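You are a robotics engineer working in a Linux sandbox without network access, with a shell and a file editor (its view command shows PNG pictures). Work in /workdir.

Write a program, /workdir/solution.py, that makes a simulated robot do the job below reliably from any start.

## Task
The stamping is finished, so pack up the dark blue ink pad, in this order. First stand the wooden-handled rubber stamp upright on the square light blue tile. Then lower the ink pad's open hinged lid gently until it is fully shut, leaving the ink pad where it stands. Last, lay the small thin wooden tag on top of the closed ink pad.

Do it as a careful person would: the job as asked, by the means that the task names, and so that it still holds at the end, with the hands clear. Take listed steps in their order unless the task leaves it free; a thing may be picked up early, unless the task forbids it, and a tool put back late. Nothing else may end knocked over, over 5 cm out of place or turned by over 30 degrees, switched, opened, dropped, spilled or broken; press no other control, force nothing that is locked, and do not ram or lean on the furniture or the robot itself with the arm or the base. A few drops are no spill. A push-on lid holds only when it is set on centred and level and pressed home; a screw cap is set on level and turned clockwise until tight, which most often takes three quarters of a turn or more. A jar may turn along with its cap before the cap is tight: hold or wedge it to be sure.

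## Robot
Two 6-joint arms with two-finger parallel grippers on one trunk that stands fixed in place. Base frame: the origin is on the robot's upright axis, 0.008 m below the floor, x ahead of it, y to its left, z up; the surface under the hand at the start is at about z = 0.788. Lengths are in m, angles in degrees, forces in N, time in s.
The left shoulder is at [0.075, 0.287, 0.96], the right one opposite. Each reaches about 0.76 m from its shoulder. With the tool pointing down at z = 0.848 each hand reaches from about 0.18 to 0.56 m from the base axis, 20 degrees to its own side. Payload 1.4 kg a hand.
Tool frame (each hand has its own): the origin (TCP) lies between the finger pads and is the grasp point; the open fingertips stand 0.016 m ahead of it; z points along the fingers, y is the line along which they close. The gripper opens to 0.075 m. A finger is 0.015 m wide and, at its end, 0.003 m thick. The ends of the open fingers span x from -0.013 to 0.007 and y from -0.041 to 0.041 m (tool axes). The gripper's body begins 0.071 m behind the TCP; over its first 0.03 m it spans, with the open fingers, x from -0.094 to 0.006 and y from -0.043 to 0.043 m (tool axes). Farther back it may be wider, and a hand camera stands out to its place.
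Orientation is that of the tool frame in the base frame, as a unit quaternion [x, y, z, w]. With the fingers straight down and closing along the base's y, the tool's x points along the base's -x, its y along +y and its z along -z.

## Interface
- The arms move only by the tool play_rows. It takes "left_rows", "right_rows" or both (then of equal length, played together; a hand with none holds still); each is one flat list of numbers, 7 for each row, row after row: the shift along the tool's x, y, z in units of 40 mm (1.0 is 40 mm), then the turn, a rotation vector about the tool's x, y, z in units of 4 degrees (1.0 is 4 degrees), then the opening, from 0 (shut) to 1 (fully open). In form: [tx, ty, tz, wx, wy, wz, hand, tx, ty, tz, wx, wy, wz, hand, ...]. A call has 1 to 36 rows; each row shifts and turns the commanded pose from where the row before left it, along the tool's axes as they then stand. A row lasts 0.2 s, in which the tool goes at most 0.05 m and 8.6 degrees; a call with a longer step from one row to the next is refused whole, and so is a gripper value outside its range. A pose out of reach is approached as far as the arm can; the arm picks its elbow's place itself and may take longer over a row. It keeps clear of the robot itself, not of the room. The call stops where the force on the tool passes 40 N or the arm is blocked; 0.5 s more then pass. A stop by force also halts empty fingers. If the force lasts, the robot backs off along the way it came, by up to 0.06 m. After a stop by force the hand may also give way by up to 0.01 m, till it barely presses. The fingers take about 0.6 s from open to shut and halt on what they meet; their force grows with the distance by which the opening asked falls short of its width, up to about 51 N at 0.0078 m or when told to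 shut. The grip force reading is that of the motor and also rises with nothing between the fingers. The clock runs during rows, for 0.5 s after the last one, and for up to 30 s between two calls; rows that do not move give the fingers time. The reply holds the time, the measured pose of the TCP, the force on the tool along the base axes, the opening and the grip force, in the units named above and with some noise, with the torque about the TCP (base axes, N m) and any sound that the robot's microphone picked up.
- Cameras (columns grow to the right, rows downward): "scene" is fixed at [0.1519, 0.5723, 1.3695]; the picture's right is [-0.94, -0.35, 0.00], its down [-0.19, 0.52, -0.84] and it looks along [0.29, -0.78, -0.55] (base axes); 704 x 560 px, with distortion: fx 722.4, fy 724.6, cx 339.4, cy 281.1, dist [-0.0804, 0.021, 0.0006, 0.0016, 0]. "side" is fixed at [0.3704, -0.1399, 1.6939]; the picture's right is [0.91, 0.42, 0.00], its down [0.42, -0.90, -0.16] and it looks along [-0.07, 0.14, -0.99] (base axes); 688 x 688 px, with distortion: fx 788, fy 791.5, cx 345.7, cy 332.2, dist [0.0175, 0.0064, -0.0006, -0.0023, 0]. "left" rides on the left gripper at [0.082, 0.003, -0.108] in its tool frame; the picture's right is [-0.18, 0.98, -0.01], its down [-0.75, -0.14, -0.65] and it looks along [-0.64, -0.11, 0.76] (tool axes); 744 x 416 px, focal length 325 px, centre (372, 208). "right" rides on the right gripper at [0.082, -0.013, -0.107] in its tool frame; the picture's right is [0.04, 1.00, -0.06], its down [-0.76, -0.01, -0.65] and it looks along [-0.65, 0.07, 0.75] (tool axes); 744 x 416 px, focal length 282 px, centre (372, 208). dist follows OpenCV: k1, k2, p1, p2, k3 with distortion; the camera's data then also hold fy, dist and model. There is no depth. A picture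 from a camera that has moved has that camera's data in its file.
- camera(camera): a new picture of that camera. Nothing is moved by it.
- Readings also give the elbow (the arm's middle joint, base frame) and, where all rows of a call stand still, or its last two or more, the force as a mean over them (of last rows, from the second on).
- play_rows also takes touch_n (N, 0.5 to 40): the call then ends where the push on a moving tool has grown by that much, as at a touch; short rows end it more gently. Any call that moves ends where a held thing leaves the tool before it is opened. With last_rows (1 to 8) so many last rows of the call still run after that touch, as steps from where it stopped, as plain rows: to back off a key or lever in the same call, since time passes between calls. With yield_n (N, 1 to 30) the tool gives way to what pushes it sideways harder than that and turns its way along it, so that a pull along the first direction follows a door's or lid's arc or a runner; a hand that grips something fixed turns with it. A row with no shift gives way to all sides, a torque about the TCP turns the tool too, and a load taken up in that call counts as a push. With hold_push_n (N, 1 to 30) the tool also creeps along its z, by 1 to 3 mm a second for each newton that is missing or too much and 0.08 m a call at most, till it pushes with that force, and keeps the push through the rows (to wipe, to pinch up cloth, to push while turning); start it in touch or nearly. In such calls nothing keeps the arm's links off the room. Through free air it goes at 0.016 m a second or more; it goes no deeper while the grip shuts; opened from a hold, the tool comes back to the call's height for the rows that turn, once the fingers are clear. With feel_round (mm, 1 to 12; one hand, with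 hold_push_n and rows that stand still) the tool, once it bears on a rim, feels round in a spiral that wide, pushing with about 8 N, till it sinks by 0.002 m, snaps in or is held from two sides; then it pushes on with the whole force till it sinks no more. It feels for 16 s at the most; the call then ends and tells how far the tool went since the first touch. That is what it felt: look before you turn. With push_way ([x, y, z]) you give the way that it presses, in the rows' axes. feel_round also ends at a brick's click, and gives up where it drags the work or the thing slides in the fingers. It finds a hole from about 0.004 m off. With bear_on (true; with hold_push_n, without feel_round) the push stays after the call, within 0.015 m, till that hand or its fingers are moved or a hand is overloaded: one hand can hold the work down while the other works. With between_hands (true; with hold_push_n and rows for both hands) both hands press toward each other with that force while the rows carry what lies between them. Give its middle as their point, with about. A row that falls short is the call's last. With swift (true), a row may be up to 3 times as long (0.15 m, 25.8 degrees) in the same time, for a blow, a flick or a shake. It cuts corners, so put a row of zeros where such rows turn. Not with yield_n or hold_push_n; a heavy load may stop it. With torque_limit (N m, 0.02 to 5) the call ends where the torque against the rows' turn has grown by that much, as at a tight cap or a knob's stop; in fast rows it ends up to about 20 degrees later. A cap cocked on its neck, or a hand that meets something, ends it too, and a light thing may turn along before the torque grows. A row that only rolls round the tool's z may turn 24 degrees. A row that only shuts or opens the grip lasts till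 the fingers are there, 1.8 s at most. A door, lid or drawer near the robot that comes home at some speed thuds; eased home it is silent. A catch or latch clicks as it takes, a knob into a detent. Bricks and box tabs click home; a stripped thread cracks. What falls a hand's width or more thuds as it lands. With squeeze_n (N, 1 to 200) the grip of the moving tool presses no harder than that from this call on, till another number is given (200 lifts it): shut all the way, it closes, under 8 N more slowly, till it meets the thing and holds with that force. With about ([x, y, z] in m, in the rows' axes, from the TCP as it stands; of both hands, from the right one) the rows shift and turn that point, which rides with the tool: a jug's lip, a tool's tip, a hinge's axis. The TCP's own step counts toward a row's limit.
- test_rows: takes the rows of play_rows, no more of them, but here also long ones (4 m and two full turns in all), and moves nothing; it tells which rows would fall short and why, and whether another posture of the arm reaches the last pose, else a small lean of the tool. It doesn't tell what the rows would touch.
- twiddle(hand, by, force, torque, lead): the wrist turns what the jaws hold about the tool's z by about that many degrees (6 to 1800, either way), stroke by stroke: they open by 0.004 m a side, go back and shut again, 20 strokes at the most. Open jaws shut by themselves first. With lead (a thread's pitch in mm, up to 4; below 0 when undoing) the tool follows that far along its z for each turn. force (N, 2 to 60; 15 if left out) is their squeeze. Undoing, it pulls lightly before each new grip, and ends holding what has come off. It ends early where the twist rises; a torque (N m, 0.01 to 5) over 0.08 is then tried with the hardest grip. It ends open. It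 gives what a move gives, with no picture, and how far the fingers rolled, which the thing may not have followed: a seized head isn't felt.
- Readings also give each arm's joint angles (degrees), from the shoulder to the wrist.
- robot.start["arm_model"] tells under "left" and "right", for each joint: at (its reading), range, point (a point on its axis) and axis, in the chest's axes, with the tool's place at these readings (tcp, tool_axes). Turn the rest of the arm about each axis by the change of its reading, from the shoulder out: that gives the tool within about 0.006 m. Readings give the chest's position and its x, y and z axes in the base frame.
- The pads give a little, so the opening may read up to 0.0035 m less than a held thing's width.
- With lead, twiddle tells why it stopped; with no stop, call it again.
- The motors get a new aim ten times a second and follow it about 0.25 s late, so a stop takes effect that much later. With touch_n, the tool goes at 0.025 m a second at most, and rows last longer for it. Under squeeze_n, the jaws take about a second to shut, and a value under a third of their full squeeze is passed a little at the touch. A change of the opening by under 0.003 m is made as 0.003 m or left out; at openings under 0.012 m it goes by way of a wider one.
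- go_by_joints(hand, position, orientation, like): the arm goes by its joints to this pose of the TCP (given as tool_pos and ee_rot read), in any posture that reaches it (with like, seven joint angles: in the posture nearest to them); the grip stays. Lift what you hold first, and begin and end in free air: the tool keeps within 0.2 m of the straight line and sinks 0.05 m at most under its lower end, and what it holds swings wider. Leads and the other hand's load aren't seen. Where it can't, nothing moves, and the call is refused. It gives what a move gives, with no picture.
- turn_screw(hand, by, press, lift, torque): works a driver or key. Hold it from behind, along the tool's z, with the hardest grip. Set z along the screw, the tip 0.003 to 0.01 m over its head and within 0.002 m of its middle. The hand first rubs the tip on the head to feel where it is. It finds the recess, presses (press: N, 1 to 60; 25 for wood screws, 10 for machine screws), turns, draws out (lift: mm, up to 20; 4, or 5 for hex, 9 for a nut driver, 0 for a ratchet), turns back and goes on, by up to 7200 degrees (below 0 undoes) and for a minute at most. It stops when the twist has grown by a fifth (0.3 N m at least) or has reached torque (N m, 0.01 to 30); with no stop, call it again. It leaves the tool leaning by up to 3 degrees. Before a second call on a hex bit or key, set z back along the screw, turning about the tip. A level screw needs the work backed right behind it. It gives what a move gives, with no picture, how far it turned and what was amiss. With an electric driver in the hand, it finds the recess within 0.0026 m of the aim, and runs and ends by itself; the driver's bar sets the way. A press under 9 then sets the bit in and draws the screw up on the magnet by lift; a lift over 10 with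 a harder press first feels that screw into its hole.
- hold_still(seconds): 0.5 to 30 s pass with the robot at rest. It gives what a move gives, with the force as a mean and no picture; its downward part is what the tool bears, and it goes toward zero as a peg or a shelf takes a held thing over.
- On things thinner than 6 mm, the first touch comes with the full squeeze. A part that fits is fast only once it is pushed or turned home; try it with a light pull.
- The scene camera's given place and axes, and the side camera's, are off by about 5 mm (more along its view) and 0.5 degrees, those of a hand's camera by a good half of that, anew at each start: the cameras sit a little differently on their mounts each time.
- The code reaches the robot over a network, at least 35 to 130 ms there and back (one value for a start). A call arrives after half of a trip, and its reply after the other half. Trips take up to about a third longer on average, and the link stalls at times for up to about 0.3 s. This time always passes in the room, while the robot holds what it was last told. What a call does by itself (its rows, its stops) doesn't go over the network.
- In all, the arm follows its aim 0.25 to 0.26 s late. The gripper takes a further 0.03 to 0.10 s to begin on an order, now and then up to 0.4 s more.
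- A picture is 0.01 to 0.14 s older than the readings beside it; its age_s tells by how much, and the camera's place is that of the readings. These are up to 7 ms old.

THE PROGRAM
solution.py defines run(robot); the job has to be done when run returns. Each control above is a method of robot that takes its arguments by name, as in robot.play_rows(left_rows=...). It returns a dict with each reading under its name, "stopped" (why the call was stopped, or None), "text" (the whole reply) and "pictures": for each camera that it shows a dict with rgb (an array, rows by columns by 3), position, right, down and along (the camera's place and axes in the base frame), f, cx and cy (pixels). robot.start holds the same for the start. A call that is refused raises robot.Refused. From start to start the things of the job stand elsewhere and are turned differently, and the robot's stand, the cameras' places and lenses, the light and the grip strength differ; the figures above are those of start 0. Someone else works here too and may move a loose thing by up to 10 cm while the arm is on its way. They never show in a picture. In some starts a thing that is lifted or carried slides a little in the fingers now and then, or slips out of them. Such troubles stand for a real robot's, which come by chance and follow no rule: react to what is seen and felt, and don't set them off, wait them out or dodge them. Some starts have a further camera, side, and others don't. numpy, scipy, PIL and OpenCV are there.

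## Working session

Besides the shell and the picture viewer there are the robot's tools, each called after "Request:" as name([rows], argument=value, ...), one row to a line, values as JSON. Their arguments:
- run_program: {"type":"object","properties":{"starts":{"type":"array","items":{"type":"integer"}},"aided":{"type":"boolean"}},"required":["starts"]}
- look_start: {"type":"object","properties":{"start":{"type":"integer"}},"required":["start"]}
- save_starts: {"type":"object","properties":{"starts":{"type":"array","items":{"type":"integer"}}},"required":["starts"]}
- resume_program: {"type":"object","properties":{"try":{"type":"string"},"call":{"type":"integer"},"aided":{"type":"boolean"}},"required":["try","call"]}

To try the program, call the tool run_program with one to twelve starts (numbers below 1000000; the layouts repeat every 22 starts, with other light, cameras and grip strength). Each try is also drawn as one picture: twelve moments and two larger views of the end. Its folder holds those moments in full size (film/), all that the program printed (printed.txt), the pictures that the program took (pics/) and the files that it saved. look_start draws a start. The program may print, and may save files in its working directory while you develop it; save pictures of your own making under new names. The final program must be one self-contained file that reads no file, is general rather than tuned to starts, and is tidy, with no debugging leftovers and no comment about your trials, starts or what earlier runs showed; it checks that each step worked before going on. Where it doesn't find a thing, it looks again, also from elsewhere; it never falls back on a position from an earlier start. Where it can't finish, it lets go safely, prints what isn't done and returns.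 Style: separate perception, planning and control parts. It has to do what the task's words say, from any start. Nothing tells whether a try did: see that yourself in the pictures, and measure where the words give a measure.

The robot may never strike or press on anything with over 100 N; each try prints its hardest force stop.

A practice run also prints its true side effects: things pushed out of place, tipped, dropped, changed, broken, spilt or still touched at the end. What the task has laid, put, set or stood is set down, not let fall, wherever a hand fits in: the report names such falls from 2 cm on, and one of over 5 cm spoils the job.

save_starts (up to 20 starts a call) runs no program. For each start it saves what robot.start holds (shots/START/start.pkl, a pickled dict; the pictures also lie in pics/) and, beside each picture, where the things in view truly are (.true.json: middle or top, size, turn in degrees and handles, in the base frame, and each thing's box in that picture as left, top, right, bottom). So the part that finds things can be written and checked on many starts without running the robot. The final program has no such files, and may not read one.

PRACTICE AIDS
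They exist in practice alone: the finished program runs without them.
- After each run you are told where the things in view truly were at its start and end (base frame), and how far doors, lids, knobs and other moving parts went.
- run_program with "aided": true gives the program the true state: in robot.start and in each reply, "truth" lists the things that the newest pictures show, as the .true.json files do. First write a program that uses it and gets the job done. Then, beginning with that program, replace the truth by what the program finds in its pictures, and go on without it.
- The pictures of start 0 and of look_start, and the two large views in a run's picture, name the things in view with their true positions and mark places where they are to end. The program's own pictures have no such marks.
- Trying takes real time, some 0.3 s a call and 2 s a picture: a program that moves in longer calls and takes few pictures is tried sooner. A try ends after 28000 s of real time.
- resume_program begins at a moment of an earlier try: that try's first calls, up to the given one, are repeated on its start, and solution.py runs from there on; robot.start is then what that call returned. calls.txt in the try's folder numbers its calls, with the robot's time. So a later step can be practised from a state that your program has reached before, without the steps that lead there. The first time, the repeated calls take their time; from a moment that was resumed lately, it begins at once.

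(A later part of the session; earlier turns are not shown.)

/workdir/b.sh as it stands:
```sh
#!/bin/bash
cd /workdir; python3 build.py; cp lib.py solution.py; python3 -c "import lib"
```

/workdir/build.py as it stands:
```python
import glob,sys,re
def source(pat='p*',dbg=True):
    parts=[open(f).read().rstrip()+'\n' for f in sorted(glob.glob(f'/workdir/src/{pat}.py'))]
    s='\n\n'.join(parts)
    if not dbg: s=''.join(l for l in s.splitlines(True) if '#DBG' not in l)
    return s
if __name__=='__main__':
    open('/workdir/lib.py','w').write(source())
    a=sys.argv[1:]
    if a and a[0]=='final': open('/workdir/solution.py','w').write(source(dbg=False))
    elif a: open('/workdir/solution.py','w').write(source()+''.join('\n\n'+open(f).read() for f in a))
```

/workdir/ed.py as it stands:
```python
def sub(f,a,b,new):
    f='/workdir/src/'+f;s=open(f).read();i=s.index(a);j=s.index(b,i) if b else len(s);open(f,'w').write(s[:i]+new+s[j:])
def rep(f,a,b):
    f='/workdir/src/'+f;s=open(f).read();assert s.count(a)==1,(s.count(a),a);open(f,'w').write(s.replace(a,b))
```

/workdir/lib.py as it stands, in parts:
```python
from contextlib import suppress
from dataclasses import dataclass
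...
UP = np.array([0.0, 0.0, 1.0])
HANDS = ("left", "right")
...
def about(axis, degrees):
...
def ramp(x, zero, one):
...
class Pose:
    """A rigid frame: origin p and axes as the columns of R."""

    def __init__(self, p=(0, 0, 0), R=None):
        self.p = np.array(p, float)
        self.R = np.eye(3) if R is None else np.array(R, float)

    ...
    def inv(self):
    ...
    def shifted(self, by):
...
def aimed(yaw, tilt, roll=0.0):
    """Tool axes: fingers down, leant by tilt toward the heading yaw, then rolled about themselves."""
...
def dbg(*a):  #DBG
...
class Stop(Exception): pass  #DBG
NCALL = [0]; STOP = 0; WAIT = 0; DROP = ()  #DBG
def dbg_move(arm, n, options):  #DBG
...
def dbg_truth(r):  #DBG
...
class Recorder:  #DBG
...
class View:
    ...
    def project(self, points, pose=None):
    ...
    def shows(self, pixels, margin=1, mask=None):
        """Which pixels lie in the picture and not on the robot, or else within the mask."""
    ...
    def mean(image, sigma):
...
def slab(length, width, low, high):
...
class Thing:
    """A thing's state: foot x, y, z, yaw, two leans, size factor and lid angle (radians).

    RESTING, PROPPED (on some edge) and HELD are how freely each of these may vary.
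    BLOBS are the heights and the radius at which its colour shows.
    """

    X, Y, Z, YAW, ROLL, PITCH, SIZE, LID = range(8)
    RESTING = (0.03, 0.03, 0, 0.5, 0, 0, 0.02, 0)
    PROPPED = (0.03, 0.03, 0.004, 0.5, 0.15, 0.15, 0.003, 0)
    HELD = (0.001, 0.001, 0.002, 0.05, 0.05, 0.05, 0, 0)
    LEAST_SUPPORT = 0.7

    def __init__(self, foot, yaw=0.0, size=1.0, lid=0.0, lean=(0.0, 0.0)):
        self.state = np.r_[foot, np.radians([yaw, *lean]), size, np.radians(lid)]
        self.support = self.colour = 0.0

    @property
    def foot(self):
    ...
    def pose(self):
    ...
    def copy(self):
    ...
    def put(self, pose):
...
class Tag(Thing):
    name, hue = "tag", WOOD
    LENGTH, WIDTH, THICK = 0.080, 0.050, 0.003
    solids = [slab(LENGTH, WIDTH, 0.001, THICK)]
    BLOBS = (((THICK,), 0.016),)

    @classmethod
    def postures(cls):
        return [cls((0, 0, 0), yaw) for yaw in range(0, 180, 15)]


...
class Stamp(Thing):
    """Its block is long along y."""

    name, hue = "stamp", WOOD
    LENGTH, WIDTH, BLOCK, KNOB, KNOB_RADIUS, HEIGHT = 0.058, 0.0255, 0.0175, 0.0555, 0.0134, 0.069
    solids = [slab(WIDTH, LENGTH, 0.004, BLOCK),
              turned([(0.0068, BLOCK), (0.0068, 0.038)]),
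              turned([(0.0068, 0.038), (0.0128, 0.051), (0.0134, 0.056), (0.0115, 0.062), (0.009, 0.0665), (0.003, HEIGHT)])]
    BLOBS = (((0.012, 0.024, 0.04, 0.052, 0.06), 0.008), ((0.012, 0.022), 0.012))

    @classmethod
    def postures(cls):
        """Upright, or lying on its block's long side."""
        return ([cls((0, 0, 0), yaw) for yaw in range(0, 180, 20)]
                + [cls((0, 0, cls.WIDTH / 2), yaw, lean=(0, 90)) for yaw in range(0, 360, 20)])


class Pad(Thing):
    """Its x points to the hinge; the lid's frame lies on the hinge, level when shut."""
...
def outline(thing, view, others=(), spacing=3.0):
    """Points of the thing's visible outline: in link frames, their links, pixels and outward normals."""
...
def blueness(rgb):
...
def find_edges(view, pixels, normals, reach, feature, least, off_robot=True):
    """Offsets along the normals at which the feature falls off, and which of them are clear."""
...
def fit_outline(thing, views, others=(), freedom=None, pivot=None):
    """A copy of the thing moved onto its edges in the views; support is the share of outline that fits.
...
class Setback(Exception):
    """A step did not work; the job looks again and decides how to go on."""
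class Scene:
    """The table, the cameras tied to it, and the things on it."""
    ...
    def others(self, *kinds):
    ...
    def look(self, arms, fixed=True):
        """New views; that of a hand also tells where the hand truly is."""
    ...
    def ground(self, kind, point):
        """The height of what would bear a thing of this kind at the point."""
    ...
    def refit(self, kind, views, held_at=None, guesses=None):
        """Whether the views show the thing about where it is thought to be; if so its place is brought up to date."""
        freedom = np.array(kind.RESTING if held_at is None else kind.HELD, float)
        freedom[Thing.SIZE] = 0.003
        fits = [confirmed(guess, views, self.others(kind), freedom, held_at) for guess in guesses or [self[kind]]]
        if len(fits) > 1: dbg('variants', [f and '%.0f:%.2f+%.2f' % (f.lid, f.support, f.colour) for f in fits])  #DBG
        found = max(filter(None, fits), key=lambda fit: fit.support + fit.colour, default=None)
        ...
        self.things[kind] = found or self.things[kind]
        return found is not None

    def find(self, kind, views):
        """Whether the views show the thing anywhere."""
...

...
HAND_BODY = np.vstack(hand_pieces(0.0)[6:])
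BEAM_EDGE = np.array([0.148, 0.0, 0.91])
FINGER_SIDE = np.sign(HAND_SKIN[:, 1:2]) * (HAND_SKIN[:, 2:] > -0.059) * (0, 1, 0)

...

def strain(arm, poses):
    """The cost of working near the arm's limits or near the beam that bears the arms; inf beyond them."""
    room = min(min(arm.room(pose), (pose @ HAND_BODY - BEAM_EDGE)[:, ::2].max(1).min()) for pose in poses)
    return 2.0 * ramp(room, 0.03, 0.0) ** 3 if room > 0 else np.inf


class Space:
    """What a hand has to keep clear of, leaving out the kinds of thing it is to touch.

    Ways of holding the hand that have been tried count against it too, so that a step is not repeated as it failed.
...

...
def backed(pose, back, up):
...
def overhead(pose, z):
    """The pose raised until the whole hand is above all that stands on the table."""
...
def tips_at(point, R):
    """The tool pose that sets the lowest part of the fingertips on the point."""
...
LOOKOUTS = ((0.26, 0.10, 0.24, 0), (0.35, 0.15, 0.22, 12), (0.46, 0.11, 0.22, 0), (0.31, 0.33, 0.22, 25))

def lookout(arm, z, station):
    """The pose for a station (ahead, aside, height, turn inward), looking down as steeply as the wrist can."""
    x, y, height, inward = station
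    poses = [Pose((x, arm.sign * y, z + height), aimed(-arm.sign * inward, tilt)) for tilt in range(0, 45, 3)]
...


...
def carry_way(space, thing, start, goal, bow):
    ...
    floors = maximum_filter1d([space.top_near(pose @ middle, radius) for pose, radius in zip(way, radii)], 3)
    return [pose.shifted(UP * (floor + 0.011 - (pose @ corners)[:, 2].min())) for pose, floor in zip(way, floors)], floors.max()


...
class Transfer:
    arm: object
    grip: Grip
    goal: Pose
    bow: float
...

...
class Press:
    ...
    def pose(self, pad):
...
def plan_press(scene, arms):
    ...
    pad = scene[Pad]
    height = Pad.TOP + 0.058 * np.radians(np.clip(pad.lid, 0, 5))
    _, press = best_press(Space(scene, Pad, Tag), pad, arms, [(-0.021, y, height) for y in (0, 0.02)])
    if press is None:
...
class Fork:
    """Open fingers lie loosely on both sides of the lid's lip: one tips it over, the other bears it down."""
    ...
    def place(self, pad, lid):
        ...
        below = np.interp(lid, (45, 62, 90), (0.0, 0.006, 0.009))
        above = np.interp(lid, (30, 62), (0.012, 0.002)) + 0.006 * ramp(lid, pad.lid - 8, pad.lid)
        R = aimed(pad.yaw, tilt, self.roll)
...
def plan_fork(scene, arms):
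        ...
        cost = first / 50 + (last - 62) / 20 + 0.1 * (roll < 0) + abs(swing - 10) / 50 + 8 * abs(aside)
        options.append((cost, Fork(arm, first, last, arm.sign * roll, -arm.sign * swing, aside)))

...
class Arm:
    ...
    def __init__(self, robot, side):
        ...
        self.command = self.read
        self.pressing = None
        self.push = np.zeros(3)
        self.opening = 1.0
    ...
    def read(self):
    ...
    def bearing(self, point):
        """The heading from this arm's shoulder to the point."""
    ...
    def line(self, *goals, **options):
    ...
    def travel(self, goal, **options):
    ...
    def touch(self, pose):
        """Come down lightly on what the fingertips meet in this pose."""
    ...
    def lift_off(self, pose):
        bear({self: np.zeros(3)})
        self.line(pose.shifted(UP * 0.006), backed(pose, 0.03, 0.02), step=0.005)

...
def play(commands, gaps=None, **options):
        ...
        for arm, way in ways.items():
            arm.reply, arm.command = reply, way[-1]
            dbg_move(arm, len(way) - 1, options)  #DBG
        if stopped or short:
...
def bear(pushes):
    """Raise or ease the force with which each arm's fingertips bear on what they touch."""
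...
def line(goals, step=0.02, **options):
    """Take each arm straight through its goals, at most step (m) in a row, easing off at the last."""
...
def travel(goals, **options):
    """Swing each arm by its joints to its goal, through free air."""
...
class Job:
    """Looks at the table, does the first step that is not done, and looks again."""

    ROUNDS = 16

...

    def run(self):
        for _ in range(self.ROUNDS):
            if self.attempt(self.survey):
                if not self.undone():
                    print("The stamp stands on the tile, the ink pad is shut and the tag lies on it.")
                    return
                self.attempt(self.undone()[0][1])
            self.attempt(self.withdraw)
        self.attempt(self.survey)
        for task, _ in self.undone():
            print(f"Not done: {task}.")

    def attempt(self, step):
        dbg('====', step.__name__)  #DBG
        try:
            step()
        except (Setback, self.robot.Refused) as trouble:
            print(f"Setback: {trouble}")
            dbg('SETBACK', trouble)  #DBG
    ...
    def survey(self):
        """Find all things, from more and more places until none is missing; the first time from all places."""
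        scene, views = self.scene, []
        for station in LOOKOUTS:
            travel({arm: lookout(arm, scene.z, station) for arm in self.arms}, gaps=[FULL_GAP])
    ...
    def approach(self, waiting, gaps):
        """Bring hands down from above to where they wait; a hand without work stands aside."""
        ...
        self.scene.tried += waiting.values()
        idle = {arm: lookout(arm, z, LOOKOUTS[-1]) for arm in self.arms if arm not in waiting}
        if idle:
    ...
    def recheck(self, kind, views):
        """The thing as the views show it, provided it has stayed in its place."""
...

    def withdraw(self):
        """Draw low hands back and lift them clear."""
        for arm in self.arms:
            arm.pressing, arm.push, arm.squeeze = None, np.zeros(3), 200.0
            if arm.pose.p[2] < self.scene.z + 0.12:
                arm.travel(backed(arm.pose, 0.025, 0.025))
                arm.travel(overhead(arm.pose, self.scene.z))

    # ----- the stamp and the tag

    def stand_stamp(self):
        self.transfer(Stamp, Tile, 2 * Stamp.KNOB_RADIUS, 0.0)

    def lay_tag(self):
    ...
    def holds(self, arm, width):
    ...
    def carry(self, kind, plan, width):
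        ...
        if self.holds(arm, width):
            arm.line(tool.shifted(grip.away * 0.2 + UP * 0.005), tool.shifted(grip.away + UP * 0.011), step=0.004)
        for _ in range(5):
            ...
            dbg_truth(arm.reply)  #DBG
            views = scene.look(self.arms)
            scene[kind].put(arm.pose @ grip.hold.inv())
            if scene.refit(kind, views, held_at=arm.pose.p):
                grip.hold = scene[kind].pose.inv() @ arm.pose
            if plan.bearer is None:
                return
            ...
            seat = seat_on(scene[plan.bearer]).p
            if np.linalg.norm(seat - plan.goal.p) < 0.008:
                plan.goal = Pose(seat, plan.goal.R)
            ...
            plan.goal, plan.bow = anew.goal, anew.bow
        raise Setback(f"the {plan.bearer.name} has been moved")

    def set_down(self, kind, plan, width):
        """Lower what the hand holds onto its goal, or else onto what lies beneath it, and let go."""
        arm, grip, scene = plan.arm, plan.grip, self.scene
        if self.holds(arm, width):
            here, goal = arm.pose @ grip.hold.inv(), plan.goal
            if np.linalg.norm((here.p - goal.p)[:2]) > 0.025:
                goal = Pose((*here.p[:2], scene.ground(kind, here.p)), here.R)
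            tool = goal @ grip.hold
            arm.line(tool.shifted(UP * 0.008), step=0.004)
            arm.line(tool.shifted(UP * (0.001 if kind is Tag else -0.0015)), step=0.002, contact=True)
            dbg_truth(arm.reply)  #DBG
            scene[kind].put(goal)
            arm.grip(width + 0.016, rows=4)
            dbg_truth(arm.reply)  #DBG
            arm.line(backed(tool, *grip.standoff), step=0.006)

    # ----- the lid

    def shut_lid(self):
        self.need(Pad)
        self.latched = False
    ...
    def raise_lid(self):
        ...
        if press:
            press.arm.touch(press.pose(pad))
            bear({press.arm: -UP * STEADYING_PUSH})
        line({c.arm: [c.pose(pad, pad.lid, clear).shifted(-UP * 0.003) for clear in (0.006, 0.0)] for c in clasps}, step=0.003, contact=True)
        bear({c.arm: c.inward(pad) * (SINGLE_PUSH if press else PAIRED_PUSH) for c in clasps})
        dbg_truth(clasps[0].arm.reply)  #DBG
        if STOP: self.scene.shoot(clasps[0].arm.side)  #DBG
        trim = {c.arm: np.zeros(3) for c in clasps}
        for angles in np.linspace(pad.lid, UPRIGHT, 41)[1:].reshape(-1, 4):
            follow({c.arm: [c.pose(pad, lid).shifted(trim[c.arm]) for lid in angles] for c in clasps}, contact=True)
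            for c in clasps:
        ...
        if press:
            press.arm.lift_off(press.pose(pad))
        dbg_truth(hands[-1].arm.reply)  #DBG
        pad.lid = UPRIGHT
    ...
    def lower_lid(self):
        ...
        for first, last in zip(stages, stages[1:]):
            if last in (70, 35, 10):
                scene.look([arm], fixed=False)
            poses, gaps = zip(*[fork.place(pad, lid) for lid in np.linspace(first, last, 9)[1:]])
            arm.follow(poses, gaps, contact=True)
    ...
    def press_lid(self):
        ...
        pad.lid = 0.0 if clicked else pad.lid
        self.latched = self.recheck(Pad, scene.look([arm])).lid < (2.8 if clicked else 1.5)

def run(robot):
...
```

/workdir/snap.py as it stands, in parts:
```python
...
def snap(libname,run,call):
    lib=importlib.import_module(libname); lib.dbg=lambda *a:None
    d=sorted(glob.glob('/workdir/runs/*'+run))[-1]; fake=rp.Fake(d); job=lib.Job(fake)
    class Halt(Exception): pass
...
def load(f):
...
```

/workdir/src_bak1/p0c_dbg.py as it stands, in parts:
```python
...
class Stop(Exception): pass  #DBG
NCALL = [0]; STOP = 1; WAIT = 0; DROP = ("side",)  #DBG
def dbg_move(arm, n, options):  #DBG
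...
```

```bash
cd /workdir && cat > /tmp/e.py <<'EOF'
import sys; sys.path.insert(0,'/workdir')
from ed import *
rep('p2_shapes.py','HELD = (0.001, 0.001, 0.002, 0.05, 0.05, 0.05, 0, 0)','HELD = (0.005, 0.005, 0.005, 0.12, 0.15, 0.25, 0, 0)')
rep('p4_scene.py','''    def find(self, kind''','''    def refit_held(self, kind, views, tool, hold):
        """The tool's pose in the frame of the thing that it holds, which may have slid in the fingers."""
        thing = self[kind].put(tool @ hold.inv())
        slid = [thing.copy().put(thing.pose.shifted(by)) for by in (-UP * 0.008, tool.R[:, 2] * 0.012)]
        self.refit(kind, views, tool.p, [thing] + slid)
        return self[kind].pose.inv() @ tool

    def find(self, kind''')
# carrying height
rep('p5_plan.py','''    return [pose.shifted(UP * (floor + 0.011 - ''','''    return [pose.shifted(UP * (floor + thing.HOVER - ''')
rep('p2_shapes.py','''    solids = [slab(LENGTH, WIDTH, 0.001, THICK)]''','''    HOVER = 0.013
    solids = [slab(LENGTH, WIDTH, 0.001, THICK)]''')
rep('p2_shapes.py','''    solids = [slab(WIDTH, LENGTH, 0.004''','''    HOVER = 0.02
    solids = [slab(WIDTH, LENGTH, 0.004''')
rep('p2_shapes.py','''    BLOBS are the heights and the radius at which its colour shows.
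''','''    BLOBS are the heights and the radius at which its colour shows.
    HOVER is how high it is carried over what lies beneath; SEAT is where another thing is set on it.
''')
sub('p5_plan.py','def strain','class Space','''def strain(arm, poses):
    """The cost of working near the arm's limits, the beam that bears the arms or the other arm; inf beyond them."""
    bodies = np.vstack([pose @ HAND_BODY for pose in poses])
    across = (-arm.sign * bodies[:, 1]).max()
    room = min(*map(arm.room, poses), (bodies - BEAM_EDGE)[:, ::2].max(1).min(), FARTHEST_ACROSS - across)
    return 2.0 * ramp(room, 0.03, 0.0) ** 3 + 0.5 * ramp(across, 0.12, 0.3) if room > 0 else np.inf


''')
rep('p5_plan.py','FINGER_SIDE = ','FARTHEST_ACROSS = 0.32\nFINGER_SIDE = ')
rep('p5_plan.py','''

def lookout''','''PARKED = (0.26, 0.43, 0.24, 20)


def lookout''')
rep('p5_plan.py','\n\nPARKED','\nPARKED') if '\n\nPARKED' in open('/workdir/src/p5_plan.py').read() else None
rep('p8_job.py','lookout(arm, z, LOOKOUTS[-1]) for arm in self.arms if arm not in waiting','lookout(arm, z, PARKED) for arm in self.arms if arm not in waiting')
sub('p8_job.py','    def withdraw','    # ----- the stamp','''    def withdraw(self):
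        """Draw low hands back and lift them clear, then bring each to its own side."""
        for arm in self.arms:
            arm.pressing, arm.push, arm.squeeze = None, np.zeros(3), 200.0
            if arm.pose.p[2] < self.scene.z + 0.12:
                with suppress(Setback):
                    arm.travel(backed(arm.pose, 0.025, 0.025))
                arm.travel(overhead(arm.pose, self.scene.z))
        for arm in self.arms:
            if arm.sign * arm.pose.p[1] < -0.08:
                arm.travel(lookout(arm, self.scene.z, LOOKOUTS[0]))

''')
sub('p8_job.py','            views = scene.look(self.arms)\n','            if plan.bearer is None','''            views = scene.look(self.arms)
            grip.hold = scene.refit_held(kind, views, arm.pose, grip.hold)
''')
rep('p8_job.py','tool.shifted(grip.away + UP * 0.011)','tool.shifted(grip.away + UP * 0.014)')
sub('p8_job.py','    def set_down','    # ----- the lid','''    def set_down(self, kind, plan, width):
        """Lower what the hand holds onto its goal, or else onto what lies beneath it, and let go."""
        arm, grip, scene = plan.arm, plan.grip, self.scene
        if not self.holds(arm, width):
            return
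        here, goal = arm.pose @ grip.hold.inv(), plan.goal
        if np.linalg.norm((here.p - goal.p)[:2]) > 0.03:
            goal = Pose((*here.p[:2], scene.ground(kind, here.p)), about("z", scene[kind].put(here).yaw))
        try:
            arm.line((goal @ grip.hold).shifted(UP * 0.011), step=0.004)
            tool = goal @ scene.refit_held(kind, scene.look([arm]), arm.pose, grip.hold)
            arm.line(tool.shifted(UP * (0.001 if kind is Tag else -0.001)), step=0.002, contact=True)
            dbg_truth(arm.reply)  #DBG
            scene[kind].put(goal)
        finally:
            arm.grip(width + 0.016, rows=4)
        dbg_truth(arm.reply)  #DBG
        arm.line(backed(tool, *grip.standoff), step=0.006)

''')
# click
rep('p7_arm.py','            arm.reply, arm.command = reply, way[-1]\n','            arm.reply, arm.command, arm.clicked = reply, way[-1], "click" in reply["text"]\n')
rep('p7_arm.py','        self.pressing = None\n        self.push','        self.pressing, self.clicked = None, False\n        self.push')
rep('p7_arm.py','''        bear({self: np.zeros(3)})
        self.line''','''        if self.push.any():
            bear({self: np.zeros(3)})
        self.line''')
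sub('p8_job.py','        arm.touch(press.pose(pad))\n        for force','        arm.lift_off(press.pose(pad))\n        dbg','''        arm.touch(press.pose(pad))
        with suppress(Setback):
            for force in (2, 4, 6, 8, 11, 14, 17, 21, 25, 29, 33):
                if arm.clicked or (pad.lid < 2 and force > 8):
                    break
                bear({arm: -UP * force})
                dbg(force); dbg_truth(arm.reply)  #DBG
        clicked = arm.clicked
''')
rep('p6_lid.py','height = Pad.TOP + 0.058','height = Pad.TOP + 0.061')
rep('p6_lid.py','[(-0.021, y, height)','[(-0.024, y, height)')
# fork
rep('p6_lid.py','''    arm: object
    first_tilt''','''    arm: object
    first_lid: float
    first_tilt''')
rep('p6_lid.py','ramp(lid, pad.lid - 8, pad.lid)','ramp(lid, self.first_lid - 8, self.first_lid)')
rep('p6_lid.py','Fork(arm, first, last','Fork(arm, pad.lid, first, last')
rep('p8_job.py','''            if last in (70, 35, 10):
                scene.look([arm], fixed=False)
''','''            if last in (70, 35):
                scene.look([arm], fixed=False)
            elif last == 10:
                pad.lid = first
                scene.refit(Pad, scene.look([arm]))
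                pad = scene[Pad]
''')
sub('p8_job.py','    ROUNDS = 16','    def __init__','''    TRIES = 8

''')
sub('p8_job.py','    def run(self)','    def attempt','''    def run(self):
        tries = Counter()
        while True:
            seen = self.attempt(self.survey)
            undone = self.undone()
            if not undone or tries[undone[0][0]] == self.TRIES:
                break
            task, step = undone[0]
            tries[task] += 1
            if seen:
                self.attempt(step)
            self.attempt(self.withdraw)
        for task, _ in undone:
            print(f"Not done: {task}.")
        if not undone:
            print("The stamp stands on the tile, the ink pad is shut and the tag lies on it.")

''')
rep('p8_job.py','''        scene, views = self.scene, []
''','''        scene, views, self.unseen = self.scene, [], set(Scene.KINDS)
''')
rep('p0_geom.py','from contextlib','from collections import Counter\nfrom contextlib')
EOF
python3 /tmp/e.py && ./b.sh && grep -n -B2 -A3 '^PARKED' src/p5_plan.py && cat > t14.py <<'EOF'
import snap,lib,time
from lib import *
lib.dbg=lambda *a:None
for f,side in (('h34',0),('h37',1)):
  for sel in (None,['scene',HANDS[side]],[HANDS[side]]):
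    job,views=snap.load(f'sn/{f}.pkl');sc=job.scene;arm=job.arms[side];st=sc[Stamp]
    t=time.time();h=sc.refit_held(Stamp,[v for v in views if not sel or v.name in sel],arm.pose,st.pose.inv()@arm.pose)
    print(f,sel,sc[Stamp].foot*1e3,sc[Stamp].lean,sc[Stamp].support,time.time()-t)
print([a.room(lookout(a,sc.z,PARKED)) for a in job.arms])
EOF
sed -i "s/'%.0f:%.2f+%.2f' % (f.lid,/'%.0f:%.2f+%.2f' % (f.state[7] * 57.3,/" src/p4_scene.py; ./b.sh; python3 t14.py
```

```text
84-
85-LOOKOUTS = ((0.26, 0.10, 0.24, 0), (0.35, 0.15, 0.22, 12), (0.46, 0.11, 0.22, 0), (0.31, 0.33, 0.22, 25))
86:PARKED = (0.26, 0.43, 0.24, 20)
87-
88-
89-def lookout(arm, z, station):
h34 None [290.  -66.7 787.4] 25.64212827163775 0.8860759493670886 0.290585994720459
h34 ['scene', 'left'] [290.  -66.6 787.4] 25.52541555829777 0.8804347826086957 0.19471406936645508
h34 ['left'] [291.6 -69.9 786.3] 25.832058540369083 0.984375 0.11767339706420898
h37 None [ 396.8 -271.8  788.3] 1.968668636739607 0.8156862745098039 0.3208606243133545
h37 ['scene', 'right'] [ 396.9 -271.9  788.3] 1.759634774075583 0.7887323943661971 0.18818187713623047
h37 ['right'] [ 397.7 -271.2  788.1] 1.7857715703840749 0.7471264367816092 0.1166830062866211
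[np.float64(0.00881243583206962), np.float64(0.010446585477290816)]
```

```bash
cd /workdir && cat > /tmp/e.py <<'EOF'
import sys; sys.path.insert(0,'/workdir')
from ed import *
rep('p8_job.py','np.linalg.norm((here.p - goal.p)[:2]) > 0.03:','np.linalg.norm((arm.pose.p - goal @ grip.hold.p)[:2]) > 0.025:')
rep('p8_job.py','if np.linalg.norm(seat - plan.goal.p) < 0.008:','if np.linalg.norm(seat - plan.goal.p) < 0.008 and np.isfinite(strain(arm, [plan.goal @ grip.hold])):')
rep('p8_job.py','''raise Setback(f"the {plan.bearer.name} has been moved")''','''raise Setback(f"the {kind.name} cannot be brought onto the {plan.bearer.name} in this grip")''')
rep('p0c_dbg.py','DROP = ()','DROP = ("side",)')
EOF
python3 /tmp/e.py && ./b.sh; cp lib.py lib33.py
```

```text
(no output)
```

Request:
run_program(starts=[34,37,38,29], aided=true)

```text
start 34: the program ran to its end; ended at 252 s after 147 calls; force stops 0; side effects: none; picture: runs/033_start34/film.png
truly, at the start (base frame, m): 
truly, at the end (base frame, m): rubber stamp middle [0.279, -0.046, 0.819], turned -163.0 degrees; drip tile middle [0.279, -0.049, 0.781], turned 32.0 degrees; ink pad lid middle [0.458, -0.026, 0.792], turned to 0.0 degrees (shut 0.0, open 180.0); wooden tag middle [0.465, -0.023, 0.795], turned 92.0 degrees; ink pad middle [0.458, -0.026, 0.785], turned -88.0 degrees; button middle [0.504, -0.248, 0.78], turned -1.0 degrees; button middle [0.553, -0.226, 0.78], turned -14.0 degrees; button middle [0.587, -0.205, 0.78], turned -80.0 degrees; tall jute-wrapped can middle [0.624, 0.149, 0.832], turned -115.0 degrees; crayon middle [0.487, -0.368, 0.782], turned -119.0 degrees; button middle [0.566, -0.282, 0.78], turned 13.0 degrees; button middle [0.543, -0.337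, 0.78], turned 101.0 degrees; wide blue brush middle [0.446, 0.439, 0.784], turned -121.0 degrees
truly, parts that move: ink pad lid turns from 0 (shut) to 180 (open) degrees: 90.7 at the start, -0 to 92 on the way, 0 at the end; glue gun trigger turns from 0 (shut) to 24 (open) degrees: -0 at the start, -0 to -0 on the way, -0 at the end
Setback: a move was cut short: stopped in row 6 (left hand): the held thing left the tool; the commanded pose is now the measured one
The stamp stands on the tile, the ink pad is shut and the tag lies on it.

start 37: the program ran to its end; ended at 224 s after 126 calls; force stops 0; side effects: none; picture: runs/033_start37/film.png
truly, at the start (base frame, m): rubber stamp middle [0.552, -0.086, 0.826], turned -86.0 degrees; drip tile middle [0.395, -0.274, 0.781], turned -135.0 degrees; ink pad lid middle [0.568, -0.085, 0.822], turned to 90.7 degrees (shut 0.0, open 180.0); wooden tag middle [0.332, 0.068, 0.779], turned 79.0 degrees; ink pad middle [0.526, -0.088, 0.785], turned -86.0 degrees; button middle [0.55, -0.376, 0.78], turned 57.0 degrees; button middle [0.581, -0.321, 0.78], turned -81.0 degrees; button middle [0.598, -0.281, 0.78], turned -121.0 degrees; button middle [0.607, -0.306, 0.78], turned 48.0 degrees; button middle [0.662, -0.314, 0.78], turned 0.0 degrees; short jute-wrapped can middle [0.642, 0.015, 0.81], turned -99.0 degrees; wide blue brush middle [0.555, 0.325, 0.784], turned -83.0 degrees
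truly, at the end (base frame, m): rubber stamp middle [0.391, -0.275, 0.818], turned -60.0 degrees; drip tile middle [0.395, -0.274, 0.781], turned -135.0 degrees; ink pad lid middle [0.527, -0.088, 0.791], turned to 0.0 degrees (shut 0.0, open 180.0); wooden tag middle [0.54, -0.087, 0.795], turned 94.0 degrees; ink pad middle [0.527, -0.088, 0.785], turned -86.0 degrees; wide blue brush middle [0.555, 0.325, 0.784], turned -83.0 degrees; short jute-wrapped can middle [0.642, 0.015, 0.81], turned -99.0 degrees
truly, parts that move: ink pad lid turns from 0 (shut) to 180 (open) degrees: 90.7 at the start, -0 to 90.8 on the way, 0 at the end; glue gun trigger turns from 0 (shut) to 24 (open) degrees: -0 at the start, -0 to -0 on the way, -0 at the end; loaded hot glue stick slides from 0 (shut) to 46 (open) mm: 0 at the start, 0 to 0 on the way, 0 at the end
The stamp stands on the tile, the ink pad is shut and the tag lies on it.

start 38: the program ran to its end; ended at 257 s after 145 calls; force stops 0; side effects: none; picture: runs/033_start38/film.png
truly, at the start (base frame, m): rubber stamp middle [0.481, -0.063, 0.823], turned -91.0 degrees; drip tile middle [0.391, -0.174, 0.778], turned -150.0 degrees; ink pad lid middle [0.497, -0.063, 0.819], turned to 90.7 degrees (shut 0.0, open 180.0); wooden tag middle [0.373, 0.043, 0.776], turned 136.0 degrees; ink pad middle [0.455, -0.062, 0.781], turned -91.0 degrees; button middle [0.489, -0.207, 0.776], turned -37.0 degrees; button middle [0.493, -0.251, 0.776], turned 12.0 degrees; button middle [0.487, -0.286, 0.776], turned -16.0 degrees; button middle [0.504, -0.303, 0.776], turned 141.0 degrees; tall jute-wrapped can middle [0.584, 0.093, 0.829], turned -94.0 degrees; button middle [0.55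, -0.332, 0.776], turned -2.0 degrees; crayon middle [0.485, -0.423, 0.779], turned -110.0 degrees; short jute-wrapped can middle [0.641, 0.016, 0.807], turned -95.0 degrees; loaded hot glue stick middle [0.592, -0.448, 0.878], slid to 0.0 (shut 0.0, open 0.046); wide blue brush middle [0.506, 0.355, 0.781], turned -78.0 degrees
truly, at the end (base frame, m): rubber stamp middle [0.387, -0.176, 0.815], turned -88.0 degrees; drip tile middle [0.391, -0.174, 0.778], turned -150.0 degrees; ink pad lid middle [0.455, -0.062, 0.788], turned to -0.0 degrees (shut 0.0, open 180.0); wooden tag middle [0.461, -0.063, 0.792], turned 89.0 degrees; ink pad middle [0.455, -0.062, 0.781], turned -91.0 degrees; button middle [0.489, -0.207, 0.776], turned -37.0 degrees; button middle [0.493, -0.251, 0.776], turned 12.0 degrees; tall jute-wrapped can middle [0.584, 0.093, 0.829], turned -94.0 degrees; button middle [0.487, -0.286, 0.776], turned -16.0 degrees; button middle [0.504, -0.303, 0.776], turned 141.0 degrees; wide blue brush middle [0.506, 0.355, 0.781], turned -78.0 degrees; button middle [0.55, -0.332, 0.776], turned -2.0 degrees; short jute-wrapped can middle [0.641, 0.016, 0.807], turned -95.0 degrees
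truly, parts that move: ink pad lid turns from 0 (shut) to 180 (open) degrees: 90.7 at the start, 0 to 90.8 on the way, -0 at the end; loaded hot glue stick slides from 0 (shut) to 46 (open) mm: 0 at the start, 0 to 0 on the way, 0 at the end; glue gun trigger turns from 0 (shut) to 24 (open) degrees: -0 at the start, -0 to -0 on the way, -0 at the end
Setback: the ink pad is no longer where it was
The stamp stands on the tile, the ink pad is shut and the tag lies on it.

start 29: the program ran to its end; ended at 278 s after 164 calls; force stops 0; side effects: none; picture: runs/033_start29/film.png
truly, at the start (base frame, m): rubber stamp middle [0.719, 0.041, 0.835], turned -90.0 degrees; drip tile middle [0.594, -0.044, 0.79], turned 172.0 degrees; ink pad lid middle [0.766, 0.041, 0.79], turned to 180.0 degrees (shut 0.0, open 180.0); wooden tag middle [0.522, 0.252, 0.789], turned -17.0 degrees; ink pad middle [0.693, 0.041, 0.794], turned -90.0 degrees
truly, at the end (base frame, m): rubber stamp middle [0.592, -0.044, 0.828], turned -84.0 degrees; drip tile middle [0.594, -0.044, 0.79], turned 172.0 degrees; ink pad lid middle [0.694, 0.04, 0.8], turned to 0.0 degrees (shut 0.0, open 180.0); wooden tag middle [0.703, 0.041, 0.804], turned -37.0 degrees; ink pad middle [0.694, 0.04, 0.794], turned -91.0 degrees
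truly, parts that move: ink pad lid turns from 0 (shut) to 180 (open) degrees: 180 at the start, -0 to 180 on the way, 0 at the end; glue gun trigger turns from 0 (shut) to 24 (open) degrees: -0 at the start, -0 to -0 on the way, -0 at the end; loaded hot glue stick slides from 0 (shut) to 46 (open) mm: 0 at the start, 0 to 0 on the way, 0 at the end
The stamp stands on the tile, the ink pad is shut and the tag lies on it.
```

```bash
cd /workdir && python3 s2.py 033_start38 1 shut_lid | cut -c1-700; python3 s2.py 032_start38 1 shut_lid | cut -c1-500; python3 t13.py '033*'; grep -c thud runs/033*/dbg.txt | grep -v ':0'; for s in 34 37 38 29; do python3 s2.py 033_start$s 0 | grep -oE 'NOREG|refit [a-z ]*None' | sort | uniq -c | tr '\n' ' '; echo; done
```

```text
033_start38 
==== shut_lid fork 0.41 (right 91.13150248145827 20 62 -90 10 0) refit ink pad ([-0.  -0.1 0.  0.  0.  -0.2] s0.97 c0.65 lid 90.6) {stamp [.387 -0.176 .815] (-88.0 0) tile [.391 -0.174 .778] (-150.0 0) lid 90.8 tag [.373 .043 .776] (136.0 0) pad [.455 -0.062 .781] (-91.0 0)} 70 {lid 73.1} 58 {lid 56.2} 35 {lid 34.7} 20 {lid 19.4} refit ink pad ([-0. 0. 0. 0. 0. 0.] s0.99 c0.80 lid 19.1) 10 {lid 9.8} 3.0 {lid 7.5} {lid 3.7} 
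==== shut_lid press 0.10 (right [7.4 4.5 -99.6] [-52.  85.4 0. ] (-0.024 0 (0.019593943502757585))) refit ink pad ([-0.2 0.1 0.  0.  0.  -0.1] s1.00 c0.88 lid 3.9) <#81  0.0 heard: click> 2 {lid .3} {lid .0} refit ink pad None SETBACK the ink pad is no longer where it was 
==== shut_lid press 0.26 (right [19.2 11.7 -97.4] [-52.  85.4 0. ] (-0.024 0 (0.0157))) refit ink pad ([-0.2 0.3 0.  0.  0.  -0.1] s1.00 c0.88 lid 0.1) 2 {lid -0.0} 4 6 8 refit ink pad ([0.  0.2 0.  0.  0.  0. ] s1.00 c0.84 lid -0.2)
032_start38 
==== shut_lid fork 0.41 (right 20 62 -90 10 0) look[-3.2 -0.7 -0.] refit ink pad ([-0.  -0.1 0.  0.  0.  -0. ] s0.99 c0.64 lid 90.5) {stamp [.388 -0.176 .815] (-93.0 0) tile [.391 -0.174 .778] (-150.0 0) lid 90.7 tag [.373 .043 .776] (136.0 0) pad [.455 -0.062 .781] (-91.0 0)} 70 {lid 69.3} 58 {lid 53.2} 35 {lid 31.3} 20 {lid 15.7} 10 {lid 9.9} 3.0 {lid 9.1} {lid 3.7} 
==== shut_lid press 0.10 (right [7.4 4.5 -99.6] [-51.9 85.5 0. ] (-0.021 0 (0.01964796274467289))) refit ink pad ([-0.2 0.2 0.  0.  0.  -0.1] s0.97 c0.88 lid 4.2) <#112  0.0 heard: click> 2 {lid -0.0} refit ink pad None SETBACK the ink pad is no longer where it was 
==== shut_lid press 0.26 (right [19.2 11.7 -97.4] [-51.9 85.5 0. ] (-0.021 0 (0.01573363101797258))) refit ink pad ([-0.1 0.3 0.  0.  0.  -0. ] s0.99 c0.87 lid 0.2) 2 4 6 8 11 14 17 21 25 29 33 refit ink pad ([-0. -0. 0. 0. 0. -0.] s0.99 c0.83 lid 0.4)
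033_start29
033_start34
033_start37
033_start38
      1 refit ink pad None       1 refit tag None 

      1 refit ink pad None       1 refit stamp None 
```

```bash
cd /workdir && cat > /tmp/e.py <<'EOF'
import sys; sys.path.insert(0,'/workdir')
from ed import *
rep('p8_job.py','self.latched = self.recheck(Pad, scene.look([arm])).lid < (2.8 if clicked else 1.5)','self.latched = clicked or self.recheck(Pad, scene.look([arm])).lid < 1.5')
EOF
python3 /tmp/e.py; grep -B8 -A3 'refit stamp None' runs/033_start38/dbg.txt | cut -c1-150; cat > e9.py <<'EOF'
MODE = {}
def run(robot):
    """perturbation: after the stamp stands on the tile, knock it over; then do the job"""
    robot = Recorder(robot, DROP)
    job = Job(robot); job.survey(); job.stand_stamp(); job.withdraw(); job.survey()
    sc = job.scene; st = sc[Stamp]
    k = int(abs(st.foot[0]) * 1e5) % 4
    arm = job.arms[int(st.foot[1] < 0)]
    d = st.pose.R[:, 0] * (1 if st.foot[0] < 0.42 or k % 2 else -1) * np.sign(st.pose.R[0, 0])
    R = aimed(arm.bearing(st.foot), 30)
    a = tips_at(st.foot + UP * 0.05 - d * 0.04, R)
    job.approach({arm: a}, [0.0]); arm.line(a.shifted(d * (0.065 + 0.0 * k)), step=0.005)
    job.withdraw(); dbg('KNOCKED', NCALL[0])
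    def stop(): raise Stop
    job.shut_lid = stop
    try: job.run()
    except Stop: pass
EOF
python3 build.py e9.py; cp lib.py lib34.py
```

```text
 t 45.2 #28 r 16 [430.6 -61.7 856.2] lag [ 0.1  0.2 -0.4 -0.3  0.1  0. ] F [-1.3 -0.6  0.2] gap 25.4 
   miss [-2.1 -2.4 -1.1 -0.2  0.3 -0.1] [-0.1 -0.3  0.5  0.2 -0.   0. ] [ 1. -1.  1.  1.  1.  1.]
 t 48.0 #29 r 11 [ 386.3 -174.4  849.7] lag [ 0.3  0.1 -0.2 -0.5  0.1 -0.1] F [-1.4  0.5 -1.5] gap 25.4 
   miss [-1.9 -2.5 -1.5 -0.2  0.4 -0.3] [-0.2 -0.2  0.3  0.4  0.   0.1] [-1. -1.  1. -1. -1. -1.]
  TRUE stamp [0.39, -0.176, 0.83] (-90.0, 0)| tile [0.391, -0.174, 0.778] (-150.0, 0)| lid [0.497, -0.063, 0.819] 90.8| tag [0.373, 0.043, 0.776] (136
look left (236, 216, 0.14) True [ 0.7  0.3 -1.1 -0.4 -0.1 -0. ]
look right (147, 128, 0.15) True [ 0.5  1.   1.   0.1 -0.   0.1]
variants [None, None, None]
refit stamp None
refit tile (array([ 0. , -0.2,  0. ,  0. ,  0. , -0.6]), 's0.89 c0.70 lid 0.0')
 t 52.4 #33 r 5 [ 386.1 -172.9  843.8] lag [-0.  -0.2 -0.2 -0.3  0.   0.1] F [ 0.3  0.6 -2.1] gap 25.4 
   miss [-2.2 -0.9 -2.4 -0.4  0.4  0.1] [ 0.1  0.2  0.2  0.2  0.1 -0.1] [ 1.  1.  1. -1. -1. -1.]
```

Request:
run_program(starts=[1,18,6], aided=true)

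```text
start 1: the program ran to its end; ended at 139 s after 91 calls; force stops 0; side effects: stamp tipped; picture: runs/034_start1/film.png
truly, at the start (base frame, m): rubber stamp middle [0.54, -0.109, 0.829], turned -97.0 degrees; drip tile middle [0.356, -0.157, 0.784], turned 34.0 degrees; ink pad lid middle [0.556, -0.111, 0.825], turned to 90.7 degrees (shut 0.0, open 180.0); wooden tag middle [0.41, 0.026, 0.782], turned -63.0 degrees; ink pad middle [0.514, -0.106, 0.788], turned -97.0 degrees; button middle [0.513, -0.353, 0.783], turned 94.0 degrees; button middle [0.595, -0.25, 0.783], turned -109.0 degrees; button middle [0.565, -0.347, 0.783], turned -56.0 degrees; crayon middle [0.511, -0.455, 0.785], turned -145.0 degrees; button middle [0.582, -0.39, 0.783], turned -30.0 degrees; button middle [0.567, -0.412, 0.783], turned 107.0 degrees; tall jute-wrapped can middle [0.661, 0.012, 0.836], turned -75.0 degrees
truly, at the end (base frame, m): rubber stamp middle [0.405, -0.17, 0.797], turned -102.0 degrees; drip tile middle [0.356, -0.157, 0.784], turned 34.0 degrees; ink pad lid middle [0.556, -0.112, 0.825], turned to 90.9 degrees (shut 0.0, open 180.0); wooden tag middle [0.41, 0.026, 0.782], turned -63.0 degrees; ink pad middle [0.514, -0.107, 0.788], turned -97.0 degrees; button middle [0.513, -0.353, 0.783], turned 94.0 degrees; button middle [0.595, -0.25, 0.783], turned -109.0 degrees
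truly, parts that move: ink pad lid turns from 0 (shut) to 180 (open) degrees: 90.7 at the start, 90.7 to 90.9 on the way, 90.9 at the end; glue gun trigger turns from 0 (shut) to 24 (open) degrees: -0 at the start, -0 to -0 on the way, -0 at the end
Setback: no hand can take the stamp
Setback: no hand can take the stamp
Setback: no hand can take the stamp
Setback: no hand can take the stamp
Setback: no hand can take the stamp
Setback: no hand can take the stamp
Setback: no hand can take the stamp
Setback: no hand can take the stamp
Not done: stand the stamp on the tile.
Not done: shut the ink pad.
Not done: lay the tag on the ink pad.

start 18: the program ran to its end; ended at 168 s after 97 calls; force stops 0; side effects: none; picture: runs/034_start18/film.png
truly, at the start (base frame, m): rubber stamp middle [0.57, -0.002, 0.836], turned -87.0 degrees; drip tile middle [0.437, -0.093, 0.791], turned 178.0 degrees; ink pad lid middle [0.615, 0.0, 0.791], turned to 180.0 degrees (shut 0.0, open 180.0); wooden tag middle [0.539, 0.199, 0.79], turned -42.0 degrees; ink pad middle [0.543, -0.004, 0.795], turned -87.0 degrees; button middle [0.605, -0.148, 0.79], turned -59.0 degrees; button middle [0.596, -0.188, 0.79], turned 9.0 degrees; button middle [0.576, -0.272, 0.79], turned 69.0 degrees
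truly, at the end (base frame, m): rubber stamp middle [0.439, -0.089, 0.828], turned 6.0 degrees; drip tile middle [0.438, -0.093, 0.791], turned 178.0 degrees; ink pad lid middle [0.615, 0.0, 0.791], turned to 180.0 degrees (shut 0.0, open 180.0); wooden tag middle [0.539, 0.199, 0.79], turned -42.0 degrees; ink pad middle [0.543, -0.004, 0.795], turned -87.0 degrees; button middle [0.596, -0.188, 0.79], turned 9.0 degrees; button middle [0.605, -0.148, 0.79], turned -59.0 degrees; button middle [0.576, -0.272, 0.79], turned 69.0 degrees
truly, parts that move: ink pad lid turns from 0 (shut) to 180 (open) degrees: 180 at the start, 180 to 180 on the way, 180 at the end; glue gun trigger turns from 0 (shut) to 24 (open) degrees: -0 at the start, -0 to -0 on the way, -0 at the end; loaded hot glue stick slides from 0 (shut) to 46 (open) mm: 0 at the start, 0 to 0 on the way, 0 at the end

start 6: the program ran to its end; ended at 215 s after 111 calls; force stops 0; side effects: stamp tipped; picture: runs/034_start6/film.png
truly, at the start (base frame, m): rubber stamp middle [0.672, -0.067, 0.831], turned -92.0 degrees; drip tile middle [0.574, -0.191, 0.785], turned -108.0 degrees; ink pad lid middle [0.687, -0.068, 0.827], turned to 90.7 degrees (shut 0.0, open 180.0); wooden tag middle [0.504, 0.102, 0.784], turned -53.0 degrees; ink pad middle [0.645, -0.067, 0.789], turned -92.0 degrees
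truly, at the end (base frame, m): rubber stamp middle [0.625, -0.194, 0.798], turned -91.0 degrees; drip tile middle [0.574, -0.191, 0.785], turned -108.0 degrees; ink pad lid middle [0.688, -0.068, 0.827], turned to 90.8 degrees (shut 0.0, open 180.0); wooden tag middle [0.504, 0.102, 0.784], turned -53.0 degrees; ink pad middle [0.645, -0.067, 0.789], turned -92.0 degrees
truly, parts that move: ink pad lid turns from 0 (shut) to 180 (open) degrees: 90.7 at the start, 90.7 to 90.8 on the way, 90.8 at the end; glue gun trigger turns from 0 (shut) to 24 (open) degrees: -0 at the start, -0 to -0 on the way, -0 at the end; loaded hot glue stick slides from 0 (shut) to 46 (open) mm: 0 at the start, 0 to 0 on the way, 0 at the end
Setback: the stamp is not to be seen
Setback: no hand can take the stamp
Setback: no hand can take the stamp
Setback: no hand can take the stamp
Setback: no hand can take the stamp
Setback: no hand can take the stamp
Setback: no hand can take the stamp
Setback: no hand can take the stamp
Not done: stand the stamp on the tile.
Not done: shut the ink pad.
Not done: lay the tag on the ink pad.
```

```bash
cd /workdir && python3 s2.py 034_start6 1 | grep -oE '(search|refit) stamp (None|\([^)]*\))' | sed -n '6,24p' | uniq -c; sed -i 's/fake=rp.Fake(d); job/fake=rp.Fake(d); job=0\n    if not any(n=="camera" and "side" in r["pictures"] for n,r in fake.L): fake.start["pictures"].pop("side",None)\n    job/' snap.py; python3 snap.py lib33 033_start38 32 sn/h38.pkl; cat > t15.py <<'EOF'
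import snap,lib,sys
from lib import *
from PIL import Image
lib.dbg=lambda *a:None
def show(thing,views,others,half=70):
    ims=[]
    for v in views:
        l,k,px,n=outline(thing,v,others)
        if len(px)<6: continue
        scale=v.focal[0]/np.linalg.norm(thing.foot-v.pose.p)
        off,clear=find_edges(v,px,n,np.clip(0.002*scale,2.5,40),lambda rgb:thing.hue*blueness(rgb),0.05)
        ok=clear&(abs(off)/max(1,0.0008*scale)<1.5);print(v.name,len(px),clear.mean().round(2),ok.mean().round(2))
        c=v.project(thing.middle);h=int(0.06*scale);z=150/h
        M=np.array([[z,0,150-z*c[0]],[0,z,150-z*c[1]]]);im=cv2.warpAffine(v.rgb,M,(300,300),flags=cv2.INTER_CUBIC)
        for p,a,b in zip(px,clear,ok): cv2.circle(im,tuple((M@np.r_[p,1]).round().astype(int).tolist()),2,(0,255,0) if b else (0,0,255) if a else (255,0,0),-1)
        ims.append(im)
    Image.fromarray(np.hstack(ims[:5])).save('v/a.png')
if __name__=='__main__':
    job,views=snap.load('sn/h38.pkl');sc=job.scene
    r=fit_outline(sc[Stamp],views,sc.others(Stamp),Stamp.HELD,job.arms[1].pose.p);print(r.foot*1e3,r.support)
    show(r,views,sc.others(Stamp))
EOF
python3 t15.py
```

```text
      1 refit stamp ([-3.5 -0.3 0.  0.  0.  0. ] s0.90 c0.50 lid 0.0)
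      1 refit stamp None
      1 search stamp None
      1 refit stamp None
      1 search stamp None
      1 refit stamp None
      1 search stamp None
      1 refit stamp None
      1 search stamp None
      1 refit stamp None
      1 search stamp None
      1 refit stamp None
      1 search stamp None
      1 refit stamp None
      1 search stamp None
      1 refit stamp None
      1 search stamp ([591.1 -184.9 803.6] [-0.6 3.6 97.2 0. ] s0.70 c0.39 size 1.010)
      1 refit stamp ([-0.5 -0.6 0.  0.  0.  0.2] s0.77 c0.44 lid 0.0)
      1 refit stamp ([-0. 0. 0. 0. -0. 0.] s0.77 c0.44 lid 0.0)
[ 390.5 -173.3  795.4] 0.6863636363636364
scene 21 1.0 0.81
left 25 1.0 0.68
right 172 0.99 0.67
```

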